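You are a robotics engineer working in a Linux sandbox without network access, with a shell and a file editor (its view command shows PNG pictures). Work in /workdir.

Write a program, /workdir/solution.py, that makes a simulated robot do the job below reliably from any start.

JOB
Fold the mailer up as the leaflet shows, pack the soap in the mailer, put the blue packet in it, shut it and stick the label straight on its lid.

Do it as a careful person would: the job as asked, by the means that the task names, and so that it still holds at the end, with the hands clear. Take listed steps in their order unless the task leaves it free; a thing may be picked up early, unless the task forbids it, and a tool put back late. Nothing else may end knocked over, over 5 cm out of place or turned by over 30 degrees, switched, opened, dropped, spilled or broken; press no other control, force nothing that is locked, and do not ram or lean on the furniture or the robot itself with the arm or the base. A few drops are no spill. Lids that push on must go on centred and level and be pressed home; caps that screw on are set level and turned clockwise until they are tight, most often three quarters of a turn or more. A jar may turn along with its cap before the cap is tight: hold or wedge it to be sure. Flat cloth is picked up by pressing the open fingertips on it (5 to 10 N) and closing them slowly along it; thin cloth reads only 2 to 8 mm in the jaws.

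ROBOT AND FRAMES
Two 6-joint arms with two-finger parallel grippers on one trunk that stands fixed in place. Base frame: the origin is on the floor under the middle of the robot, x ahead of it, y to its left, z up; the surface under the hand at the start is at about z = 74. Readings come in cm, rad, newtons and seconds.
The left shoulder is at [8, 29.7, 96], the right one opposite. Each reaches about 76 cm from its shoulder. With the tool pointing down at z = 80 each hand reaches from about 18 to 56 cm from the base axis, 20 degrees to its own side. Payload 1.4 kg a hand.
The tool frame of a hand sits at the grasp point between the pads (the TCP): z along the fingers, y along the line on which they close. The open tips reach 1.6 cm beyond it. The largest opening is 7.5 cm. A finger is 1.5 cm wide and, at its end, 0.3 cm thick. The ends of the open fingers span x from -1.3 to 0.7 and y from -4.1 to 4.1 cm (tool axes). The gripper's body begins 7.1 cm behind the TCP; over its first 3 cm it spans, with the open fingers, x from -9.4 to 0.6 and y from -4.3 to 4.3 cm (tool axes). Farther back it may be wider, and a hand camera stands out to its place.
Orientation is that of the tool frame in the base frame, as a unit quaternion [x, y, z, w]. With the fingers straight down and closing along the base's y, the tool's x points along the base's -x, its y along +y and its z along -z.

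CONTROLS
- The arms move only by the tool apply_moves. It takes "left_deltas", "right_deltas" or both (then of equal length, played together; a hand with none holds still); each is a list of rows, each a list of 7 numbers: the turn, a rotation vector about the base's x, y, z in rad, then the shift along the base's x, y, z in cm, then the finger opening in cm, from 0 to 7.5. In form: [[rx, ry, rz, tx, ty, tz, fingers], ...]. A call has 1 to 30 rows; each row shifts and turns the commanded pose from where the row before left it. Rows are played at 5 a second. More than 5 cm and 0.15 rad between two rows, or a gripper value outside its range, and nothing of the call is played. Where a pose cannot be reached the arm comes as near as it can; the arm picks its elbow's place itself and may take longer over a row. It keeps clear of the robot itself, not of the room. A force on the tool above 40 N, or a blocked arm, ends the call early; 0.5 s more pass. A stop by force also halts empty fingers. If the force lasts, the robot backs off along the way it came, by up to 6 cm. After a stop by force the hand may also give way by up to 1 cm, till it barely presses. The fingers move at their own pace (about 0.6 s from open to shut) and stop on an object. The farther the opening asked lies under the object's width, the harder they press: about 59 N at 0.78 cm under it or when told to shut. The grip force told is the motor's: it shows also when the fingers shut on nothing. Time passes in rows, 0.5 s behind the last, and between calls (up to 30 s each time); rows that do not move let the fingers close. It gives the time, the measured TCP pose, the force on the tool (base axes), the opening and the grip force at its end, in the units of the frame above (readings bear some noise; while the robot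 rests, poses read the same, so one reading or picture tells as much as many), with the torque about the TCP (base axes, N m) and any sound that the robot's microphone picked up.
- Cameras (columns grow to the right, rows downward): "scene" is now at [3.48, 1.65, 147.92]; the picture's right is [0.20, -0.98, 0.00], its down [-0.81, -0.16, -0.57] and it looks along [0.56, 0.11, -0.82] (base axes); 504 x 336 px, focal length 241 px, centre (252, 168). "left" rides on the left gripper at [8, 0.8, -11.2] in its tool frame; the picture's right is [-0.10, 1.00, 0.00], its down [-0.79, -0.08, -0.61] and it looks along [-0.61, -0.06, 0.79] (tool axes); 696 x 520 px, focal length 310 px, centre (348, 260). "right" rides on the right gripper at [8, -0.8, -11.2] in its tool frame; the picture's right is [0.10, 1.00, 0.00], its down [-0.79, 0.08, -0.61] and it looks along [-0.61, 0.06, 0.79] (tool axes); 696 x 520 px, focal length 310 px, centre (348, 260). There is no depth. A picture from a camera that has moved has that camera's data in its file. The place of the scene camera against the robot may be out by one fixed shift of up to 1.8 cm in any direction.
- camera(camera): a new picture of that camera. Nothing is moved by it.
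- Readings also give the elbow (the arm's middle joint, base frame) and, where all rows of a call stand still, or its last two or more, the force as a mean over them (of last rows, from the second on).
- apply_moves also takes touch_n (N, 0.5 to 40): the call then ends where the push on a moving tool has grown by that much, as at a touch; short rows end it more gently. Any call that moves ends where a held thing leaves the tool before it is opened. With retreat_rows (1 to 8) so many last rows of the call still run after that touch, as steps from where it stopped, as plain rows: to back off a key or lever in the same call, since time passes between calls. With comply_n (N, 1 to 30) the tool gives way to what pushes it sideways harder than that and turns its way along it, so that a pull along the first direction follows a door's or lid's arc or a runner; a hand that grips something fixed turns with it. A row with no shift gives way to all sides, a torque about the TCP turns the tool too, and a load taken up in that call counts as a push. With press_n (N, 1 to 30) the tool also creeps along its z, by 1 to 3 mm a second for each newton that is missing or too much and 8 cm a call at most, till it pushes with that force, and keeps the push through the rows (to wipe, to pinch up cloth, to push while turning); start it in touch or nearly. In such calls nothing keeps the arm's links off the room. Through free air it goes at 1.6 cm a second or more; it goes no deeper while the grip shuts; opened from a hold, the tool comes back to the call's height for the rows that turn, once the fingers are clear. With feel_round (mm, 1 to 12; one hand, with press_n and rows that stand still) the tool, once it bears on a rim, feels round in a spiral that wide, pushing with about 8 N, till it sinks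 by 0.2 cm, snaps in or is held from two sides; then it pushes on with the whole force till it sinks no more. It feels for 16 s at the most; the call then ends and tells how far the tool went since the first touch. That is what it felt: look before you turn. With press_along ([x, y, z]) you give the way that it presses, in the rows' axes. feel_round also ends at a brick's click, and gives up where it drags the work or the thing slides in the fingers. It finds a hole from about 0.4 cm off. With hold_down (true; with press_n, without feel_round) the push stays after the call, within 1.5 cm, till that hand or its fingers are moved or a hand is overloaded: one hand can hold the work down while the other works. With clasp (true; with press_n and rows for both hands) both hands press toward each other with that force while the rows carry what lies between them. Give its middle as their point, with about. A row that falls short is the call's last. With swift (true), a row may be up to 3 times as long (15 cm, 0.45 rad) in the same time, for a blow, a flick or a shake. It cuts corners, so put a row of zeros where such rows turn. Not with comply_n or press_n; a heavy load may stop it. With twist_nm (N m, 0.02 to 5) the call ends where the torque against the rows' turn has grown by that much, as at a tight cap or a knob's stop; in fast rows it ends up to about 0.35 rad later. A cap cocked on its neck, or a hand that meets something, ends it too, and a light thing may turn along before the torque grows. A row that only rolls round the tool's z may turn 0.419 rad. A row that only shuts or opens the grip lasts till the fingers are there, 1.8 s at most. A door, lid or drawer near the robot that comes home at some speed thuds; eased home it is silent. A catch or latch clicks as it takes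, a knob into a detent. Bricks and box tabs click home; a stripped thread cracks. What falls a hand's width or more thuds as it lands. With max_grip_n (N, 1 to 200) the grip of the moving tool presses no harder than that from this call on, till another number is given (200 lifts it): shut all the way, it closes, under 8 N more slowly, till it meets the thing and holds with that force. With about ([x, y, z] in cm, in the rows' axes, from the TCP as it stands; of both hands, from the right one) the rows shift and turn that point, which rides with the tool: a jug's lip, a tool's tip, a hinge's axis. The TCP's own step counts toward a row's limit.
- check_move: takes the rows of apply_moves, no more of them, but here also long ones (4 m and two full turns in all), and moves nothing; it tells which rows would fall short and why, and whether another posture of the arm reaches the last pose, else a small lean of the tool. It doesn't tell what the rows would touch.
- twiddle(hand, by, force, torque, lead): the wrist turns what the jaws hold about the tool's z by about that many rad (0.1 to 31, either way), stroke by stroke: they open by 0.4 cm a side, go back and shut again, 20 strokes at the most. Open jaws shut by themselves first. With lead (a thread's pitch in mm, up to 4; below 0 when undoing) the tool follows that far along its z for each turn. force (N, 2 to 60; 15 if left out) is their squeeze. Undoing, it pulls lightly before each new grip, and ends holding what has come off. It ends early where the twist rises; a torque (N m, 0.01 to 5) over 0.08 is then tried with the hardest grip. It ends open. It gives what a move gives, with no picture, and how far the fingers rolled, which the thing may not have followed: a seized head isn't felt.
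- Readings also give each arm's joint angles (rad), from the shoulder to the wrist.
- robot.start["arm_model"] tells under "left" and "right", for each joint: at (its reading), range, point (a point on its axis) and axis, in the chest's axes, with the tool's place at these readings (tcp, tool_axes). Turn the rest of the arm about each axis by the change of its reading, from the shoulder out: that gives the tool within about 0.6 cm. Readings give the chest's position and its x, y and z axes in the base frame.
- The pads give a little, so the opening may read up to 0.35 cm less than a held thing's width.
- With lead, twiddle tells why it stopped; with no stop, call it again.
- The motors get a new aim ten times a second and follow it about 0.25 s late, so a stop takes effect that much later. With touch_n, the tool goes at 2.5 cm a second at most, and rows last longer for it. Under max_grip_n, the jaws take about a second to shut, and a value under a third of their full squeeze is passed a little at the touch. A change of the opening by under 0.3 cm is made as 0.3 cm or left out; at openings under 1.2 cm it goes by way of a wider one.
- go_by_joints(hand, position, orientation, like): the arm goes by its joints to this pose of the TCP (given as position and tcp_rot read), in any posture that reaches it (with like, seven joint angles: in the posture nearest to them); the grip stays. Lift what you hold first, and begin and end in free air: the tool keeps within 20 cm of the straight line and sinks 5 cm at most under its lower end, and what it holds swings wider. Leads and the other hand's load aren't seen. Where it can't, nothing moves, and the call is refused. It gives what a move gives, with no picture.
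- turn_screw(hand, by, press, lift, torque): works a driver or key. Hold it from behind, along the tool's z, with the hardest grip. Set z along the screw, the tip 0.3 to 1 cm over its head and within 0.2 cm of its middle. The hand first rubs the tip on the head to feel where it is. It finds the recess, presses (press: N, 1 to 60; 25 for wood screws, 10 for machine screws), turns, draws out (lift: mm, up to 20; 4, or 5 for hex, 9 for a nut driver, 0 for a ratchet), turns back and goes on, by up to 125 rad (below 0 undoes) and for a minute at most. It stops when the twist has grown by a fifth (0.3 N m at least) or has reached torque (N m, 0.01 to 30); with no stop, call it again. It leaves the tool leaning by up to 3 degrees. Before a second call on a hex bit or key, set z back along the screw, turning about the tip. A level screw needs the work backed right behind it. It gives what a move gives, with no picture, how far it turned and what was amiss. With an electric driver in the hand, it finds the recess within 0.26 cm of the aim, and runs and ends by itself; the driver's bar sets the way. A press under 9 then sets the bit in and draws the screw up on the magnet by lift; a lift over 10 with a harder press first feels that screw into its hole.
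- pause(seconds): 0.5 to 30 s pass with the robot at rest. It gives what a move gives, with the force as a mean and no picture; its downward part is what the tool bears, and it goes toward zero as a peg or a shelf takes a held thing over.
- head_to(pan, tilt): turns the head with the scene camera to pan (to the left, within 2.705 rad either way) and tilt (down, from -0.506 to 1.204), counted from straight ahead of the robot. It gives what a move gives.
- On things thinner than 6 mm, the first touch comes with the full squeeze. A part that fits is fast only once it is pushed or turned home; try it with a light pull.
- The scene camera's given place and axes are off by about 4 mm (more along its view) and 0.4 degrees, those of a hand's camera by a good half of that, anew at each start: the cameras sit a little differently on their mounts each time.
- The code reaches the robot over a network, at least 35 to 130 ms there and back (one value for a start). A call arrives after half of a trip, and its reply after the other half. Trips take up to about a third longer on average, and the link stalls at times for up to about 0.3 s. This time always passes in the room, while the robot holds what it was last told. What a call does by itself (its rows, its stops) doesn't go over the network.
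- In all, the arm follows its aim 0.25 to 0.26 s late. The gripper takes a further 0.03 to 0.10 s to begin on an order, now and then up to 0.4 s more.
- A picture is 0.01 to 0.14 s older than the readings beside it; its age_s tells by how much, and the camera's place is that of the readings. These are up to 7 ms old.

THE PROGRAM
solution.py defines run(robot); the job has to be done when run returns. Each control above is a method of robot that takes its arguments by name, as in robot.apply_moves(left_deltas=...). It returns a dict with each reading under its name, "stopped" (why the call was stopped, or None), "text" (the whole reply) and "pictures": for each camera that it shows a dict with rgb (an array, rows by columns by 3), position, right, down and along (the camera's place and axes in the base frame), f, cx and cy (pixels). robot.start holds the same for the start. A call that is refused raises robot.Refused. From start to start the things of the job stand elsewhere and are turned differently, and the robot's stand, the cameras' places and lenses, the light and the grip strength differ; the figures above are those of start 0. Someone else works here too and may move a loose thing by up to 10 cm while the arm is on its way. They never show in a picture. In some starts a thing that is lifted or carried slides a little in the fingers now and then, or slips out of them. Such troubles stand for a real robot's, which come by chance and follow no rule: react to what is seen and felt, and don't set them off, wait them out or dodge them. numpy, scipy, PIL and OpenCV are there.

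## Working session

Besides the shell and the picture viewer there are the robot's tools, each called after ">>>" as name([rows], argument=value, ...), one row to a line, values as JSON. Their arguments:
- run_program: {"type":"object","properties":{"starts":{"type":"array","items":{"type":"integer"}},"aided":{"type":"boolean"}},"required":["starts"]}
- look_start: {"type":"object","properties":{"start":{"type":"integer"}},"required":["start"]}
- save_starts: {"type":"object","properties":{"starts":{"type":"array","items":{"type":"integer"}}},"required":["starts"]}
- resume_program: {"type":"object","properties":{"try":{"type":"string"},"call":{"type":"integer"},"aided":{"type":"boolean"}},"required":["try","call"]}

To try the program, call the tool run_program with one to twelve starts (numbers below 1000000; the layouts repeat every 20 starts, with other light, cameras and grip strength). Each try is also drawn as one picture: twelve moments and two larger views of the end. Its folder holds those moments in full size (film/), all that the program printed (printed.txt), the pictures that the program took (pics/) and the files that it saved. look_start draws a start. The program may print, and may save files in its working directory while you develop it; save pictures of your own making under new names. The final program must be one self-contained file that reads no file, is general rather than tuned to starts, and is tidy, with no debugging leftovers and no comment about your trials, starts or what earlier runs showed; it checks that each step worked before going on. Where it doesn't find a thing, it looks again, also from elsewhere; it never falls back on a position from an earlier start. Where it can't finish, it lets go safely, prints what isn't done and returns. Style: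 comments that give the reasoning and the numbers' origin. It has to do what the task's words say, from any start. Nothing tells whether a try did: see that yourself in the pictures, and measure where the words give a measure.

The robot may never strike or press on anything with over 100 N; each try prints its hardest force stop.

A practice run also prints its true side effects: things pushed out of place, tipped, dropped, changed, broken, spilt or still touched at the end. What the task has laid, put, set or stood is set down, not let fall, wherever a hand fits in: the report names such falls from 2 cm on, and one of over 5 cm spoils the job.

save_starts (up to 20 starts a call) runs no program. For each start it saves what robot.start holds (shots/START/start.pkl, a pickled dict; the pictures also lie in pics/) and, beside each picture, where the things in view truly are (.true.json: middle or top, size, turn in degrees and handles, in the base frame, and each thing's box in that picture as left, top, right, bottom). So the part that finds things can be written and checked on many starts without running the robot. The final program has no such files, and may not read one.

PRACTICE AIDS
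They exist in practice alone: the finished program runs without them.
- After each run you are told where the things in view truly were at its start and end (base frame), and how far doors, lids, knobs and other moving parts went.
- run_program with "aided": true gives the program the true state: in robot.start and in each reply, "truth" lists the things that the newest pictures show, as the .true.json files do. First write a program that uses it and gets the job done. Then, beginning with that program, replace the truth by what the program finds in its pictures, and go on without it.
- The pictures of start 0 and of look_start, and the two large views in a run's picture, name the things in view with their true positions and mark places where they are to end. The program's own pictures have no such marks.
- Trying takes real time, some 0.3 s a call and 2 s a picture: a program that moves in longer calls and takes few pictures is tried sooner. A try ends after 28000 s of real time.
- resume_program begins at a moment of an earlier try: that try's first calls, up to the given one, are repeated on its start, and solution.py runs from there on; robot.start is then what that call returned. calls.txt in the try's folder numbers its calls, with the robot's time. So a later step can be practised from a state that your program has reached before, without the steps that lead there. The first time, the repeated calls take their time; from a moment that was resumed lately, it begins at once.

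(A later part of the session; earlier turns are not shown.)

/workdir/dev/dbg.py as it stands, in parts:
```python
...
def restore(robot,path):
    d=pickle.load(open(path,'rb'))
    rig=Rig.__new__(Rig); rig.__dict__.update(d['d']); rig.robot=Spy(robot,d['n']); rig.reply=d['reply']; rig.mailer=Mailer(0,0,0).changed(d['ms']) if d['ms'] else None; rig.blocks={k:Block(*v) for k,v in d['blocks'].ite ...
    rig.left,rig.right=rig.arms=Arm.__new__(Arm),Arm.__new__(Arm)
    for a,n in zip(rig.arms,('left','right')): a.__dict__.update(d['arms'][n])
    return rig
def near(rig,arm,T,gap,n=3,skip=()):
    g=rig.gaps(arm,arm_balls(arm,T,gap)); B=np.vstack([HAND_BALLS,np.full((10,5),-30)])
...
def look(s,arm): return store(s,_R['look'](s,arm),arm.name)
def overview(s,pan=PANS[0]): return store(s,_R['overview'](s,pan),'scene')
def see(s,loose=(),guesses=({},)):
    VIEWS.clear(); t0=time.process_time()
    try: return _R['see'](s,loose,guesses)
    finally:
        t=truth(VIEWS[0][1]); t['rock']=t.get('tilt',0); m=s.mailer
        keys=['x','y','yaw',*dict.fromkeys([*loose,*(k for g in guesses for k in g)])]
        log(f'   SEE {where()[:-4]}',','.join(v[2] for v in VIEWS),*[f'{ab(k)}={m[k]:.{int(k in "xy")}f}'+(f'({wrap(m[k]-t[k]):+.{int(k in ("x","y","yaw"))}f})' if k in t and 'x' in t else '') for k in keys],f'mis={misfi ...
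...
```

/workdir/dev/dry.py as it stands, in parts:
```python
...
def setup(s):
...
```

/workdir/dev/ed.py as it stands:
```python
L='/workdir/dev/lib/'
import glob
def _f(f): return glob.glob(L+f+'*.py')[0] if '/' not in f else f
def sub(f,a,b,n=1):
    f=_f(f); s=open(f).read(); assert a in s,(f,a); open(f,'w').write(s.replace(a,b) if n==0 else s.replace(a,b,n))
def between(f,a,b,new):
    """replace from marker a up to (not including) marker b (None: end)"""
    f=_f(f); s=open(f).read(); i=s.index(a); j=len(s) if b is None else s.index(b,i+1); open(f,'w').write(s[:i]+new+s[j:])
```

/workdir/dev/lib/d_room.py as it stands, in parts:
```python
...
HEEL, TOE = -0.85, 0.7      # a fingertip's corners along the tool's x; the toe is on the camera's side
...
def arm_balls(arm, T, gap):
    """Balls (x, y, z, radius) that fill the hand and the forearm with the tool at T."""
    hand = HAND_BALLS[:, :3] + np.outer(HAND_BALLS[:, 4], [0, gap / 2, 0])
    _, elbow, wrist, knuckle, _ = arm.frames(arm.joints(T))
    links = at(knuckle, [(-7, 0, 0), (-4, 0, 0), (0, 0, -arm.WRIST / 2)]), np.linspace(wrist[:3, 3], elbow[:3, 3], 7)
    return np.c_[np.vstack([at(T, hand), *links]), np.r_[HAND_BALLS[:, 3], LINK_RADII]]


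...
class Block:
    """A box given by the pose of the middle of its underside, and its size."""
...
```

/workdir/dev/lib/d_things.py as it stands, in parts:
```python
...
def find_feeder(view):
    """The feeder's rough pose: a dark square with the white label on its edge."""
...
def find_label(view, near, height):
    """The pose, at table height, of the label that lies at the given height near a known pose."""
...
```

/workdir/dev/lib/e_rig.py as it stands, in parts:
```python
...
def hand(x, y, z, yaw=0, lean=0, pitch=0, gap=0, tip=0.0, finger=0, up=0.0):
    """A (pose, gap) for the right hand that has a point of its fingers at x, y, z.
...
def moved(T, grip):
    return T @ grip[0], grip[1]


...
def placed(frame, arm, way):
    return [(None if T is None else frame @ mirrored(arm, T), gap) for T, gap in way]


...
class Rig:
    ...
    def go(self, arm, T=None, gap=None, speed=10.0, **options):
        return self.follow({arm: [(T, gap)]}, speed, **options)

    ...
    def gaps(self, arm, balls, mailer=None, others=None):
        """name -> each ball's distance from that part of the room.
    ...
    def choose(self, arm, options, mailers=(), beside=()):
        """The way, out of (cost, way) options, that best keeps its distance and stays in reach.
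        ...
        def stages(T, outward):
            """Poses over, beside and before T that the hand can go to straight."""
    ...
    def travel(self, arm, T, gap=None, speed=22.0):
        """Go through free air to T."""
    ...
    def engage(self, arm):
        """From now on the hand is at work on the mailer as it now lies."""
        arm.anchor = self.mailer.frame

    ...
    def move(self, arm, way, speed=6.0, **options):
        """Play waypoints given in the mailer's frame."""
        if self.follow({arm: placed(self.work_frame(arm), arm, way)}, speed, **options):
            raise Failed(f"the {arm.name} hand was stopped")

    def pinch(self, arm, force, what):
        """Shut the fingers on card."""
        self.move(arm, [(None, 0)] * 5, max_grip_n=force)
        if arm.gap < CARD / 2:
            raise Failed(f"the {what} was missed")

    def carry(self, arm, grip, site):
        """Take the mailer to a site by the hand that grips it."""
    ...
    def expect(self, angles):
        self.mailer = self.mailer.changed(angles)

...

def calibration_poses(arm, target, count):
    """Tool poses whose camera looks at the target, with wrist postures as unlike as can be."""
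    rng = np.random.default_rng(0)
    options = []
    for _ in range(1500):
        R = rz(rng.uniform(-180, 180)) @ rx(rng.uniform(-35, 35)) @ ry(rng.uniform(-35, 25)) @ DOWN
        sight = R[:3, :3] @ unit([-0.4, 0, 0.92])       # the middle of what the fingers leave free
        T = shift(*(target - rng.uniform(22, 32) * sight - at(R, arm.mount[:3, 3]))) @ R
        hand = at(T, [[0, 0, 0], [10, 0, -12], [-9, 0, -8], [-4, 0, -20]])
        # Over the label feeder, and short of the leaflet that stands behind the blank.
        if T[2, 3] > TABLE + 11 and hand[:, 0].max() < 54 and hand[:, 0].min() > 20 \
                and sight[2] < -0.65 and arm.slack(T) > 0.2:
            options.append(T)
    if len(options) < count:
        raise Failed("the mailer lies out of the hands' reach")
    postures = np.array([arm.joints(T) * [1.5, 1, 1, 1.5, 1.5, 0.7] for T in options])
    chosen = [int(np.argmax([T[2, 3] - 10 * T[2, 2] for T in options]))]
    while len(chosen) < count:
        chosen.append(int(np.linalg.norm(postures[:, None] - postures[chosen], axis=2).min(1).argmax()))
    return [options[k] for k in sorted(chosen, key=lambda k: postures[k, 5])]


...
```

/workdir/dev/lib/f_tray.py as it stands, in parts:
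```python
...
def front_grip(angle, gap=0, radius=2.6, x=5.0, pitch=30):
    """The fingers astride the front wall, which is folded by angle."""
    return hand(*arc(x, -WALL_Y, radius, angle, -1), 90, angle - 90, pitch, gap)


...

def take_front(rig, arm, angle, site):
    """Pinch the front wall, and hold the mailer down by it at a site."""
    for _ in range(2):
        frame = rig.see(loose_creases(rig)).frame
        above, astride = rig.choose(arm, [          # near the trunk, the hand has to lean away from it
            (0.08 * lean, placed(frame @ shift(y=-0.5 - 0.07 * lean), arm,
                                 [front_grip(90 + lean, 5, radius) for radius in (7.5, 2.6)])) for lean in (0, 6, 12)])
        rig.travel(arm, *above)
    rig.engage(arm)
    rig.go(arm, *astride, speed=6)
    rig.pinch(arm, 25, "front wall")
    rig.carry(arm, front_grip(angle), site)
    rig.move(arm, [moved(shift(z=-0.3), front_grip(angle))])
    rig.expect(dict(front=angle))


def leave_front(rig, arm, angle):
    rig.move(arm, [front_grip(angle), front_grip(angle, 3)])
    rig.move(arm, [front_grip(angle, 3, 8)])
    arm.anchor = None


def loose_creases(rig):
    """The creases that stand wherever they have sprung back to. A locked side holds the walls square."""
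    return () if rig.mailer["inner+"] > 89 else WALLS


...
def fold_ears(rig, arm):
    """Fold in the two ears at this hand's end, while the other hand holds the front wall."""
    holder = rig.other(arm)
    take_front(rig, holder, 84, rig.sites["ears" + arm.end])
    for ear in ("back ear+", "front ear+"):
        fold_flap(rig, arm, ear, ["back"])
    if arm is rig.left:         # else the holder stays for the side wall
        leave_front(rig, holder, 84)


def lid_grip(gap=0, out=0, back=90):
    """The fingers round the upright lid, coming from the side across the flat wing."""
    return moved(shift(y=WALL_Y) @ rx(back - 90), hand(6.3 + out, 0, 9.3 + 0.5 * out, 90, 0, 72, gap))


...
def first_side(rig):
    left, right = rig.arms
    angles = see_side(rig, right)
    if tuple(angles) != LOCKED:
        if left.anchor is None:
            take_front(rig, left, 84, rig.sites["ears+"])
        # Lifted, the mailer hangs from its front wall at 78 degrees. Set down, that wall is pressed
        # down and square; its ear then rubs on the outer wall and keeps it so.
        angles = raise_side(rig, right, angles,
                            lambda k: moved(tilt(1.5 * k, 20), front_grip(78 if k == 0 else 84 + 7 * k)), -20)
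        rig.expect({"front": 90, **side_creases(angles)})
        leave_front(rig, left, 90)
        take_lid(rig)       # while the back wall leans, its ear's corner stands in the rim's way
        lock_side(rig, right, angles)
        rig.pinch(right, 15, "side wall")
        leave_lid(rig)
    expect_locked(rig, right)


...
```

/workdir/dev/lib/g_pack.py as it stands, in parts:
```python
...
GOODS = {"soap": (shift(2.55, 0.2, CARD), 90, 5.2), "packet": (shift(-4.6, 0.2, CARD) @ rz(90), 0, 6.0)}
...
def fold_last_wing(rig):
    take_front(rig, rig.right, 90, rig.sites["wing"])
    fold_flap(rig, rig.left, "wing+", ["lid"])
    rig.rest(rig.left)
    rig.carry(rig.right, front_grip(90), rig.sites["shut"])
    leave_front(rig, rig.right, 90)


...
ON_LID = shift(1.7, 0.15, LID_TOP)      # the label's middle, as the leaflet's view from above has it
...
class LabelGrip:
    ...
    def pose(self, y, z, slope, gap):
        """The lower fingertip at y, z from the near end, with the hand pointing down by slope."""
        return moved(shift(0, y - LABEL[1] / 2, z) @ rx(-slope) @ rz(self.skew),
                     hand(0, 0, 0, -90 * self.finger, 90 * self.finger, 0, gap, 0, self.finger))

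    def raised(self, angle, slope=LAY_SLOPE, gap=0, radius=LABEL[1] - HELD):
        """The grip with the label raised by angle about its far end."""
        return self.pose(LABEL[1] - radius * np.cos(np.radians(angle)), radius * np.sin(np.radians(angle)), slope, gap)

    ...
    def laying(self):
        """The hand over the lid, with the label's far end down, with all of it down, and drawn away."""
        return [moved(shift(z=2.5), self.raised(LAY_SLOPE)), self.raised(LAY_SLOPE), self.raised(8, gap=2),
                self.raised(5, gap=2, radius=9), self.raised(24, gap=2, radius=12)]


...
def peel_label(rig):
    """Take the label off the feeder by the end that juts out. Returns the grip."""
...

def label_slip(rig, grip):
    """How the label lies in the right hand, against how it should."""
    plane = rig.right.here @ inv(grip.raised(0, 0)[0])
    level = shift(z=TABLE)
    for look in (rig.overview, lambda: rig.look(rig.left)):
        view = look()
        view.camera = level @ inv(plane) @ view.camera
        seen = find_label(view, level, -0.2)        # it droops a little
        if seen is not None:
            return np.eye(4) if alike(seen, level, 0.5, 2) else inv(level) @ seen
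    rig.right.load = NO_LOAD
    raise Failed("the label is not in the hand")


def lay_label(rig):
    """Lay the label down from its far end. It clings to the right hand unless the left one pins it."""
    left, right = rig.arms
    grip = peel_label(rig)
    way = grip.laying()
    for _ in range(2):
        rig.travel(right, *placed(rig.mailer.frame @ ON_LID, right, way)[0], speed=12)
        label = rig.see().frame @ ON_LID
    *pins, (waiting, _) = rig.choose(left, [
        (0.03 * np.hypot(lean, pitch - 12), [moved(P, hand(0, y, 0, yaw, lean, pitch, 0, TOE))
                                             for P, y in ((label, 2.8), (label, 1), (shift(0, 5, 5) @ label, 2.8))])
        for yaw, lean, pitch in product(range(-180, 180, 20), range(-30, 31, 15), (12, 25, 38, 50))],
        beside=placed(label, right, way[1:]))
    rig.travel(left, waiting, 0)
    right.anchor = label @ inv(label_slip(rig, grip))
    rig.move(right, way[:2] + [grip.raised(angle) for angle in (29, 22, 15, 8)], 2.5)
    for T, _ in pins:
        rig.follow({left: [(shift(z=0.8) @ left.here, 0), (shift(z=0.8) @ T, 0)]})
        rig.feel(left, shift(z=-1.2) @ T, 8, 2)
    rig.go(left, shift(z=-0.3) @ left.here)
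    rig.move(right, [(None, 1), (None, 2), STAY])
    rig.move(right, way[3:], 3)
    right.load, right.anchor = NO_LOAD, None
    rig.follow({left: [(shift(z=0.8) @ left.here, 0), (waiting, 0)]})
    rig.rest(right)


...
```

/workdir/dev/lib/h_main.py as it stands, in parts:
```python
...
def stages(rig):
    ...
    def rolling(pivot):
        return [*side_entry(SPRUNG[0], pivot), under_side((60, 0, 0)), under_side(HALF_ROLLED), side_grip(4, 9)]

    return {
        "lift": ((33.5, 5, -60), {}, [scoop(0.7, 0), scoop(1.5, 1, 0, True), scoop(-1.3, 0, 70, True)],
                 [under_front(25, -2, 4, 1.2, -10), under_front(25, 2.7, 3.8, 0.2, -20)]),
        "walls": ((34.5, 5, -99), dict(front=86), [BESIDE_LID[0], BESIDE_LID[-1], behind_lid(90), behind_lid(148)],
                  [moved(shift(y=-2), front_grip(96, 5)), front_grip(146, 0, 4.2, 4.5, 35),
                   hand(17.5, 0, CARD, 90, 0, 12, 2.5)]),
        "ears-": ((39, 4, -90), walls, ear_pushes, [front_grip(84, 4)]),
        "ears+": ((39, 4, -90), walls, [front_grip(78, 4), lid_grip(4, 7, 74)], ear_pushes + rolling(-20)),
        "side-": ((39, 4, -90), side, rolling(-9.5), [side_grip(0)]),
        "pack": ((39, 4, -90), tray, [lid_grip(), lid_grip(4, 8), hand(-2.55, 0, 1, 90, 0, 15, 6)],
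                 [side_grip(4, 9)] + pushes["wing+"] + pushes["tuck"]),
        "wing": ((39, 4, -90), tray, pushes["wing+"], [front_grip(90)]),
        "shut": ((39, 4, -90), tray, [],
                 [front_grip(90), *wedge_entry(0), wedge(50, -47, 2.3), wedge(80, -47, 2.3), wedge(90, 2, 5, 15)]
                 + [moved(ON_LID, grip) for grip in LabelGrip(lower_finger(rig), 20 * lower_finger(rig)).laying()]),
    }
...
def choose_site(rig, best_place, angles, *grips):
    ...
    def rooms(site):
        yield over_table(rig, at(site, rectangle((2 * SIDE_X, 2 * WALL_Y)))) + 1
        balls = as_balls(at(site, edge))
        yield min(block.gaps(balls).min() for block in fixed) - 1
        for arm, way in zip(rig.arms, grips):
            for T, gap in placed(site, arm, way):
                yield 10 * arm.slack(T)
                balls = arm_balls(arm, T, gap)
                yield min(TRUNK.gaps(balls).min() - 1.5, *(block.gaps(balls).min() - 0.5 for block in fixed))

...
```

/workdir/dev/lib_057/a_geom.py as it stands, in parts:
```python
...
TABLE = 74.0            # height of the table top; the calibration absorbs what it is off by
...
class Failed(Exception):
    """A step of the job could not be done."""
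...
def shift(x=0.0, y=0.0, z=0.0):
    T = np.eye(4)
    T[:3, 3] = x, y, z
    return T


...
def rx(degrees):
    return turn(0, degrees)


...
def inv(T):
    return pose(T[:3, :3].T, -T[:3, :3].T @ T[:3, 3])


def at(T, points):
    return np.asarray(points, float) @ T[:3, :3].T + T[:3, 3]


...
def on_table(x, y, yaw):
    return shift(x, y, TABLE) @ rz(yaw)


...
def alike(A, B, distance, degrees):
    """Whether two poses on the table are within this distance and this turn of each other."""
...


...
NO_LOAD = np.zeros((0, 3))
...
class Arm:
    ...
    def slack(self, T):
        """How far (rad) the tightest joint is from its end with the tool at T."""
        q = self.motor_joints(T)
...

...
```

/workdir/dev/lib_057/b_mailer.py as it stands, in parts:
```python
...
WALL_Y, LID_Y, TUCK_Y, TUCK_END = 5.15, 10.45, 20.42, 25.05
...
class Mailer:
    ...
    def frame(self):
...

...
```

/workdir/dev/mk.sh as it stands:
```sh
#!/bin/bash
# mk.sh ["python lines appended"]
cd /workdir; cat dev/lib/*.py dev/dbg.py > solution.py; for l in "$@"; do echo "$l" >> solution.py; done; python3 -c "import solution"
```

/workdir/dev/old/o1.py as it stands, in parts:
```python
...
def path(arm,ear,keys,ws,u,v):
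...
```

```bash
cd /workdir; nproc; cat > /tmp/e3.py <<'E'
import sys; sys.path.insert(0,'/workdir/dev')
from ed import *
between('g_','def label_slip','    rig.move(right, way[:2] +','''def label_slip(rig, grip):
    """How the label lies in the right hand, against how it should, as the left hand's camera sees it."""
    left, right = rig.arms
    plane, level = right.here @ inv(grip.raised(0, 0)[0]), shift(z=TABLE)
    options = []
    for yaw, lean, pitch in product(range(-180, 180, 20), (-20, 0, 20), (0, 15, 30)):
        R = pose(hand(0, 0, 0, yaw, lean, pitch)[0][:3, :3], (0, 0, 0))
        sight = at(R, [-0.26, 0, 0.97])         # well clear of the fingers
        options.append((5 * sight @ plane[:3, 2] + 5, [(looking(left, R, plane[:3, 3] - 22 * sight), 0)]))
    rig.travel(left, *rig.choose(left, options, beside=[(right.here, 0)])[0])
    view = rig.look(left)
    view.camera = level @ inv(plane) @ view.camera
    seen = find_label(view, level, -0.2)        # it droops a little
    if seen is None and find_feeder(rig.overview()) is not None:
        right.load = NO_LOAD
        raise Failed("the label stayed on the feeder")
    return np.eye(4) if seen is None or alike(seen, level, 0.5, 2) else inv(level) @ seen


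def lay_label(rig):
    """Lay the label down from its far end. It clings to the right hand unless the left one pins it."""
    left, right = rig.arms
    grip = peel_label(rig)
    way = grip.laying()
    rig.travel(right, *placed(rig.mailer.frame @ ON_LID, right, way)[0], speed=12)
    slip = label_slip(rig, grip)
    label = rig.see().frame @ ON_LID
    right.anchor = label @ inv(slip)
    rig.travel(right, *placed(right.anchor, right, way)[0], speed=12)
    *pins, (waiting, _) = rig.choose(left, [
        (0.03 * np.hypot(lean, pitch - 12), [moved(P, hand(0, y, 0, yaw, lean, pitch, 0, TOE))
                                             for P, y in ((label, 2.8), (label, 1), (shift(0, 5, 5) @ label, 2.8))])
        for yaw, lean, pitch in product(range(-180, 180, 20), range(-30, 31, 15), (12, 25, 38, 50))],
        beside=placed(label, right, way[1:]))
    rig.travel(left, waiting, 0)
''')
sub('e_','''            T = shift(*(target - rng.uniform(22, 32) * sight - at(R, arm.mount[:3, 3]))) @ R
'''[4:],'''        T = looking(arm, R, target - rng.uniform(22, 32) * sight)
''')
sub('e_','def calibration_poses','''def looking(arm, R, eye):
    """The tool's pose, turned as R, that has its camera at eye."""
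    return shift(*eye - at(R, arm.mount[:3, 3])) @ R


def calibration_poses''')
sub('/workdir/dev/dbg.py','''    return rig
def near''','''    for k,b in rig.blocks.items():
        if b.size[2]==27: rig.blocks[k]=Block(b.frame@shift(y=-b.size[1]/2)@rx(-18)@shift(y=b.size[1]/2),(*b.size[:2],30))
    return rig
def near''')
E
python3 /tmp/e3.py; time dev/dry 1 14 11; sed -n 1,400p dev/lib/c_vision.py
```

```text
2
LAYOUT 1 5s lift=32,7,-56 walls=30,11,-95 ears-=39,6,-90 ears+=32,12,-78 side-=39,4,-90 pack=39,4,-90 wing=39,6,-90 shut=40,6,-90
   aside packet [47. 44.]
   !! right trunk -0.2 roll:3 move
!! TROUBLE 6 a place is out of the left hand's reach ['first_side', 'take_lid', 'approach', 'travel'] 
   end 373 cpu 25s
LAYOUT 14 1s lift=34,5,-60 walls=34,7,-99 ears-=39,4,-90 ears+=37,6,-86 side-=39,4,-90 pack=39,2,-90 wing=39,4,-90 shut=40,6,-90
   aside soap [30. 38.]
   aside packet [42. 42.]
   end 654 cpu 20s
LAYOUT 11 4s lift=34,5,-60 walls=34,5,-95 ears-=39,4,-90 ears+=39,2,-90 side-=39,4,-90 pack=39,4,-90 wing=39,4,-90 shut=40,-2,-86
   aside soap [30. 38.]
   aside packet [43. 42.]
   end 693 cpu 41s
# --------------------------------------------------------------------------- seeing

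class Grid:
    """Square cells on a level plane; x runs along the columns and y along the rows."""

    def __init__(self, middle, half, step):
        self.step = step
        self.origin = np.asarray(middle[:2], float) - half
        self.xy = np.dstack(np.meshgrid(*(np.arange(0, 2 * h, step) for h in half))) + self.origin

    def cells(self, points):
        return ((np.asarray(points)[..., :2] - self.origin) / self.step).astype(np.float32)

    def draw(self, *outlines):
        image = np.zeros(self.xy.shape[:2], np.float32)
        for outline in outlines:
            cv2.fillPoly(image, [np.round(16 * self.cells(outline)).astype(np.int32)], 1.0, shift=4)
        return image


TABLE_MAP = Grid((45, 5), (45, 75), 0.4)


class View:
    """A picture, the pose of the camera that took it, and its pixels sorted by colour."""

    def __init__(self, picture, camera):
        self.rgb = np.asarray(picture["rgb"], np.float32)
        self.camera = camera
        self.f = picture["f"]
        self.centre = np.array([picture["cx"], picture["cy"]]) - 0.5
        soft = cv2.GaussianBlur(self.rgb, (0, 0), 0.7)
        self.warmth = soft[..., 0] - soft[..., 2]
        # Colours are log ratios to green, which takes out shade, counted from those of the teal
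        # table top, which takes out the camera's cast. As (red, blue), card then reads about
        # (0.49, -0.26), greys (0.3, 0), the soap's cream (0.33, -0.1) and the packet (0, 0.7).
        red, green, blue = np.moveaxis(np.log(soft + 3), 2, 0)
        red, blue = red - green, blue - green
        teal = (red < -0.15) & (np.abs(blue + 0.09) < 0.2) & (soft[..., 1] > 35)
        zero = [np.median(c[teal]) for c in (red, green, blue)] if teal.mean() > 0.02 else (-0.28, 4.7, -0.09)
        red, self.light, blue = red - zero[0], green - zero[1], blue - zero[2]
        self.table = (red < 0.14) & (np.abs(blue) < 0.2) & (soft[..., 1] > 14)
        self.card = (0.88 * red - 0.47 * blue > 0.44) & (blue < -0.12) & (red < 0.95)
        self.blue = (blue > 0.3) & (soft[..., 2] > 35)
        plain = ~(self.table | self.card | self.blue) & (red < 0.7)
        self.dark = plain & (self.light < -0.25)
        self.pale = plain & ~self.dark

    @cached_property
    def votes(self):
        """+1 on card and -1 on the table, but nothing on the blurred pixels at their borders."""
        card, table = (cv2.erode(mask.astype(np.float32), np.ones((3, 3))) for mask in (self.card, self.table))
        return card - table

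    def pixels(self, points, camera=None):
        p = at(inv(self.camera if camera is None else camera), points)
        return p[..., :2] / np.maximum(p[..., 2:], 0.1) * self.f + self.centre

    def shows(self, point):
        return bool(np.all(np.abs(self.pixels(point) - self.centre) < self.centre))

    def on_level(self, pixels, z):
        """Where the rays through these pixels meet the level plane at height z."""
        flat = (np.asarray(pixels, float) - self.centre) / self.f
        rays = np.concatenate([flat, np.ones_like(flat[..., :1])], -1) @ self.camera[:3, :3].T
        return self.camera[:3, 3] + rays * (z - self.camera[2, 3]) / np.minimum(rays[..., 2:], -1e-3)

    def top_view(self, image, grid, z):
        """An image of this view, laid onto the grid at height z."""
        uv = self.pixels(np.dstack([grid.xy, np.full(grid.xy.shape[:2], z)])).astype(np.float32)
        return cv2.remap(image.astype(np.float32), uv[..., 0], uv[..., 1], cv2.INTER_LINEAR)

    def within(self, points):
        """The pixels within the points' convex hull."""
        hull = cv2.convexHull(self.pixels(points).clip(-9e3, 9e3).astype(np.int32))
        return cv2.fillConvexPoly(np.zeros(self.card.shape, np.uint8), hull, 1) > 0

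    def keep_to(self, outline):
        """Take no notice of what is not over the table: the room's floor has the colour of card."""
        pixels = np.dstack(np.indices(self.card.shape)[::-1])
        top, high = (cv2.remap(TABLE_MAP.draw(outline), TABLE_MAP.cells(self.on_level(pixels, TABLE + z)),
                               None, cv2.INTER_NEAREST) > 0 for z in (0, 8))
        self.card &= top
        for mask in (self.blue, self.dark, self.pale):
            mask &= top | high

    def cover(self, mailer):
        """The pixels that the mailer would cover if nothing stood before it."""
        cover = np.zeros(self.card.shape, np.uint8)
        for name, T in mailer.placements().items():
            corners = self.pixels(at(T, facing(PANELS[name][2], T, self.camera)))
            cv2.fillPoly(cover, [np.round(16 * corners.clip(-2e3, 2e3)).astype(np.int32)], 1, shift=4)
        return cover


def facing(points, placement, camera):
    """A panel's points, on its face toward the camera: the cut edges are dark and don't show."""
    above = (camera[:3, 3] - placement[:3, 3]) @ placement[:3, 2] > 0
    return np.c_[points[:, :2], np.full(len(points), CARD * above)]


def sample(image, pixels):
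    return map_coordinates(image.astype(np.float32), [pixels[..., 1], pixels[..., 0]], order=1, cval=np.nan)


def rectangle(size, grow=0.0):
    return np.array([[1, 1, 0], [-1, 1, 0], [-1, -1, 0], [1, -1, 0]]) * (np.array([*size[:2], 0]) / 2 + grow)


def match(votes, grid, pattern, yaws):
    """Where a square pattern of +1 and -1, turned about its middle, agrees best with the votes.

    Returns the agreement (1 at best) and (x, y, yaw).
    """
    pattern = pattern / np.where(pattern > 0, 2 * pattern[pattern > 0].sum(), -2 * pattern[pattern < 0].sum())
    half = len(pattern) // 2
    votes = cv2.copyMakeBorder(votes, half, half, half, half, cv2.BORDER_CONSTANT, value=0)
    found = []
    for yaw in yaws:
        turned = cv2.warpAffine(pattern.astype(np.float32),
                                cv2.getRotationMatrix2D((half, half), -float(yaw), 1), pattern.shape)
        _, score, _, cell = cv2.minMaxLoc(cv2.matchTemplate(votes, turned, cv2.TM_CCORR))
        found.append((score, (*(grid.origin + grid.step * np.array(cell)), yaw)))
    return max(found)


def stencil(radius, step):
    """A grid for drawing a pattern, with a cell at its very middle."""
    return Grid((0, 0), [step * np.ceil(radius / step)] * 2, step)


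def find_blank(view):
    """Match the flat blank's shape to the card-coloured part of a top view."""
    votes = view.top_view(1.0 * view.card - view.table, TABLE_MAP, TABLE + CARD)
    shape = stencil(29, TABLE_MAP.step).draw(*(outline for _, _, outline in PANELS.values()))
    band = np.ones((11, 11))            # only 2 cm to either side of the outline count
    score, place = match(votes, TABLE_MAP, 2 * shape - cv2.erode(shape, band) - cv2.dilate(shape, band),
                         range(-180, 180, 3))
    return Mailer(*place) if score > 0.45 else None


def _edge_samples():
    """For each panel, points 6 mm apart along its outline and their outward normals."""
    samples = {}
    for name, (_, _, outline) in PANELS.items():
        points, normals = [], []
        for a, b in zip(outline, np.roll(outline, -1, 0)):
            count = int(np.linalg.norm(b - a) / 0.6)
            if count > 1:
                points += [a + (b - a) * (k + 0.5) / count for k in range(count)]
                normals += [unit([b[1] - a[1], a[0] - b[0], 0])] * count
        samples[name] = np.c_[points, np.zeros(len(points))], np.array(normals)
    return samples


EDGE_SAMPLES = _edge_samples()


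class Outline:
    """The mailer's outline against the table in one view, paired with edges in the picture."""

    def __init__(self, view, mailer, reach):
        self.view = view
        names, points, inner, outer, along = [], [], [], [], []
        for index, (name, T) in enumerate(mailer.placements().items()):
            p, n = EDGE_SAMPLES[name]
            p = facing(p, T, view.camera)
            names += [index] * len(p)
            points.append(p)
            inner.append(at(T, p))
            outer.append(at(T, p + 0.02 * n))
            along.append(at(T, p + 0.02 * np.cross(UP, n)))
        uv = view.pixels(np.vstack(inner))
        normal = unit(view.pixels(np.vstack(along)) - uv)[:, ::-1] * [1, -1]
        normal *= np.sign(((view.pixels(np.vstack(outer)) - uv) * normal).sum(1))[:, None]
        free = sample(view.cover(mailer), uv + 3 * normal) == 0
        uv, normal = uv[free], normal[free]

        # Along each normal, take the steepest fall in warmth that has card within and table without.
        offsets = np.arange(-reach - 7, reach + 7.1, 0.5)
        line = uv[:, None] + offsets[:, None] * normal[:, None]
        warmth, card, table = (sample(image, line) for image in (view.warmth, view.card, view.table))
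        fall = np.nan_to_num(np.roll(warmth, 1, 1) - np.roll(warmth, -1, 1))
        fits = (np.roll(card, 6, 1) > 0.5) & (np.fmax(np.roll(table, -7, 1), np.roll(table, -14, 1)) > 0.5)
        score = fall * fits * (np.abs(offsets) <= reach)
        rows, k = np.arange(len(uv)), score.argmax(1)
        a, b, c = fall[rows, k - 1], fall[rows, k], fall[rows, k + 1]
        fine = np.clip(0.25 * (a - c) / np.minimum(a - 2 * b + c, -1e-6), -0.5, 0.5)
        found = score[rows, k] > 3
        self.panel = np.array(names)[free][found]
        self.points = np.vstack(points)[free][found]
        self.normal = normal[found]
        self.seen = (uv + normal * (offsets[k] + fine)[:, None])[found]

    def misses(self, mailer, camera=None):
        """Pixels between each outline point and the edge that it was paired with."""
        T = np.array(list(mailer.placements().values()))[self.panel]
        points = np.einsum("nij,nj->ni", T[:, :3, :3], self.points) + T[:, :3, 3]
        return ((self.view.pixels(points, camera) - self.seen) * self.normal).sum(1)


def soften(misses, scale):
    """Residuals whose squares grow only slowly beyond scale, so wrong pairs do little harm."""
    return np.sign(misses) * np.sqrt(np.log1p((misses / scale) ** 2))


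def locate_camera(view, mailer, reaches):
    """Move view.camera until the known mailer fits the picture.

    Returns how well each direction of the pose is pinned down (a weight matrix), or None.
    """
    for reach in reaches:
        outline, start, scale = Outline(view, mailer, reach), view.camera, max(0.5, reach / 6)
        fit = least_squares(lambda v: np.r_[soften(outline.misses(mailer, start @ twist(v)), scale),
                                            v * [0.5, 0.5, 0.5, 0.2, 0.2, 0.2]],
                            np.zeros(6), max_nfev=12)
        view.camera = start @ twist(fit.x)
    good = np.abs(outline.misses(mailer)) < 0.7
    if good.sum() < 70 or good.mean() < 0.75:
        return None
    # The arm repeats its pose to about 0.4 mm and 0.08 degrees, however sharp the picture is.
    spread = np.linalg.inv(fit.jac.T @ fit.jac) + np.diag([0.04] * 3 + [0.08] * 3) ** 2
    return np.linalg.cholesky(np.linalg.inv(spread)).T


def agreement(views, mailer):
    """How much more card than table shows within the mailer's shape, in square cm."""
    total = 0.0
    for view in views:
        pixel = np.linalg.norm(view.camera[:3, 3] - mailer.frame[:3, 3]) / view.f
        total += pixel ** 2 * view.votes[view.cover(mailer).view(bool)].sum()
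    return total


def misfit(view, mailer):
    """Card that shows outside the mailer's shape and table that shows inside it, as a share of it."""
    cover, slack = view.cover(mailer), np.ones((3, 3))
    wrong = view.table & (cv2.erode(cover, slack) > 0) | view.card & (cv2.dilate(cover, slack) == 0)
    near = view.within(at(mailer.frame, rectangle((64, 64))))
    return np.count_nonzero(cv2.erode((wrong & near).astype(np.uint8), slack[1:, 1:])) / max(cover.sum(), 1)


def search_mailer(view, mailer):
    """Where, within 15 cm and 45 degrees, the mailer as it is folded covers the most card."""
    guesses = [mailer.moved(shift(x, y) @ mailer.frame @ rz(yaw))
               for x in range(-15, 16, 3) for y in range(-15, 16, 3) for yaw in range(-45, 46, 15)]
    return max(guesses, key=lambda guess: agreement([view], guess))


def fit_mailer(views, mailer, spreads):
    """Adjust the parts of the mailer's state named in spreads (their likely errors) to the views."""
    keys = list(spreads)
    scales = np.array([spreads[k] for k in keys])
    start = np.array([mailer[k] for k in keys])

    def state(v):
        return mailer.changed(dict(zip(keys, start + v * scales)))

    def gain(v):
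        return agreement(views, state(v)) - 0.5 * v @ v

    # Roughly: cover as much card and as little table as can be.
    v = np.zeros(len(keys))
    best = gain(v)
    for step in (1, 1, 1, 0.5, 0.5, 0.25, 0.25):
        for change in np.vstack([np.eye(len(v)), -np.eye(len(v))]) * step:
            while (better := gain(v + change)) > best:
                v, best = v + change, better
    # Finely: lay its outline on the edges between card and table.
    for reach in (6, 3):
        outlines, scale = [Outline(view, state(v), reach) for view in views], max(1.0, reach / 4)
        v = least_squares(lambda v: np.concatenate(
            [soften(o.misses(state(v)), scale) for o in outlines] + [0.7 * v]), v, max_nfev=10).x
    return state(v)


real	1m28.352s
user	1m23.897s
sys	0m0.445s
```

```bash
cd /workdir; cat > dev/t4.py <<'E'
import sys;sys.path.insert(0,'/workdir/dev')
from dry import *
rig=setup(1); L=rig.left; st=stages(rig)['ears+']
for site in [(39,4,-90),(39,10,-90),(39,14,-90),(36,14,-80),(39,16,-78),(34,8,-90)]:
    F=on_table(*site); print(site,[ (p,[round(L.slack(placed(F,L,[moved(shift(y=WALL_Y)@rx(b-90),hand(6.3+o,0,9.3+.5*o,90,0,p))])[0][0]),2) for b,o in((90,0),(74,7))]) for p in (72,60,50)])
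    print('   R',[round(min(b.gaps(arm_balls(rig.right,T,g)).min() for n,b in rig.blocks.items() if n not in GOODS),1) for T,g in placed(F,rig.right,st[3])])
E
python3 dev/t4.py | sed 's/np.float64//g'
```

```text
(39, 4, -90) [(72, [(0.27), (0.13)]), (60, [(0.48), (0.21)]), (50, [(0.67), (0.21)])]
   R [(1.9), (-0.3), (3.0), (2.4), (1.8), (0.5), (1.5), (5.7), (-0.5), (-1.8), (3.3), (8.0), (9.9)]
(39, 10, -90) [(72, [(0.26), (-0.23)]), (60, [(0.46), (-0.05)]), (50, [(0.6), (0.02)])]
   R [(4.2), (4.6), (8.3), (5.8), (1.0), (3.8), (7.2), (11.3), (1.5), (-1.3), (6.8), (13.4), (15.6)]
(39, 14, -90) [(72, [(0.01), (-0.43)]), (60, [(0.3), (-0.22)]), (50, [(0.44), (-0.11)])]
   R [(7.4), (8.6), (11.2), (9.2), (-1.1), (5.7), (10.5), (14.5), (2.2), (2.2), (9.4), (17.3), (19.4)]
(36, 14, -80) [(72, [(0.25), (-0.03)]), (60, [(0.46), (0.18)]), (50, [(0.64), (0.24)])]
   R [(6.2), (7.5), (9.3), (7.8), (-2.3), (4.9), (10.3), (13.9), (2.2), (2.9), (9.4), (16.8), (19.0)]
(39, 16, -78) [(72, [(0.26), (-0.08)]), (60, [(0.46), (0.1)]), (50, [(0.64), (0.16)])]
   R [(6.7), (5.8), (8.8), (8.7), (-2.8), (1.6), (11.4), (14.6), (3.8), (3.2), (11.0), (16.6), (18.5)]
(34, 8, -90) [(72, [(0.25), (0.03)]), (60, [(0.47), (0.19)]), (50, [(0.65), (0.25)])]
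   R [(5.2), (4.5), (6.8), (8.5), (2.3), (2.8), (4.3), (8.4), (0.8), (-1.2), (6.0), (12.0), (13.9)]
```

```bash
cd /workdir; cat > /tmp/e4.py <<'E'
import sys; sys.path.insert(0,'/workdir/dev')
from ed import *
sub('f_','9.3 + 0.5 * out, 90, 0, 72, gap','9.3 + 0.5 * out, 90, 0, 55, gap')
between('f_','def take_front','def leave_front','''def take_front(rig, arm):
    for _ in range(2):
        frame = rig.see(loose_creases(rig)).frame
        above, astride = rig.choose(arm, [          # near the trunk, the hand has to lean away from it
            (0.08 * lean, placed(frame @ shift(y=-0.5 - 0.07 * lean), arm,
                                 [front_grip(90 + lean, 5, radius) for radius in (7.5, 2.6)])) for lean in (0, 6, 12)])
        rig.travel(arm, *above)
    rig.engage(arm)
    rig.go(arm, *astride, speed=6)
    rig.pinch(arm, 25, "front wall")


def hold_front(rig, arm, angle, site):
    """Take the mailer to a site by its front wall, and hold it down there."""
    if arm.anchor is None:
        take_front(rig, arm)
    rig.move(arm, [front_grip(angle)])
    rig.carry(arm, front_grip(angle), site)
    rig.move(arm, [moved(shift(z=-0.3), front_grip(angle))])
    rig.expect(dict(front=angle))


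''')
sub('f_','take_front(rig, holder, 84,','hold_front(rig, holder, 84,')
sub('f_','''        if left.anchor is None:
            take_front(rig, left, 84, rig.sites["ears+"])
''','''        hold_front(rig, left, 84, rig.sites["side+"])
''')
sub('g_','take_front(rig, rig.right, 90,','hold_front(rig, rig.right, 90,')
sub('h_','''[front_grip(78, 4), lid_grip(4, 7, 74)], ear_pushes + rolling(-20)),''','''[front_grip(84, 4)], ear_pushes),
        "side+": ((39, 4, -90), ears, [front_grip(78, 4), lid_grip(4, 7, 70)], rolling(-20)),''')
sub('h_','yield 10 * arm.slack(T)','yield 25 * arm.slack(T) - 1.5')
E
python3 /tmp/e4.py; (dev/dry 1 17 > /tmp/d1 &  sleep 3; OMP_NUM_THREADS=1 python3 dev/dry.py 4 7 2>&1 | uniq | cut -c1-200; wait; cat /tmp/d1)
```

```text
LAYOUT 4 3s lift=32,7,-60 walls=34,9,-99 ears-=39,10,-90 ears+=39,16,-90 side+=37,18,-70 side-=39,4,-90 pack=39,4,-90 wing=39,4,-90 shut=40,6,-90
   end 643 cpu 22s
LAYOUT 7 1s lift=34,5,-60 walls=34,5,-95 ears-=39,4,-90 ears+=39,12,-90 side+=39,4,-86 side-=39,4,-90 pack=39,4,-90 wing=39,4,-90 shut=40,6,-90
   drawn packet
   end 652 cpu 21s
LAYOUT 1 1s lift=32,7,-56 walls=30,11,-95 ears-=39,6,-90 ears+=39,8,-90 side+=39,12,-78 side-=39,4,-90 pack=39,4,-90 wing=39,6,-90 shut=40,6,-90
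   aside packet [47. 44.]
   !! right thing 1 -0.2 fold_flap:8 move
   end 711 cpu 31s
LAYOUT 17 5s lift=32,13,-60 walls=32,11,-103 ears-=38,16,-90 ears+=39,16,-86 side+=41,16,-70 side-=39,6,-90 pack=39,6,-90 wing=38,10,-90 shut=38,8,-90
   aside packet [36. 46.]
   end 671 cpu 22s
```

```bash
cd /workdir; dev/mk.sh TRIES=2
```

```text
(no output)
```

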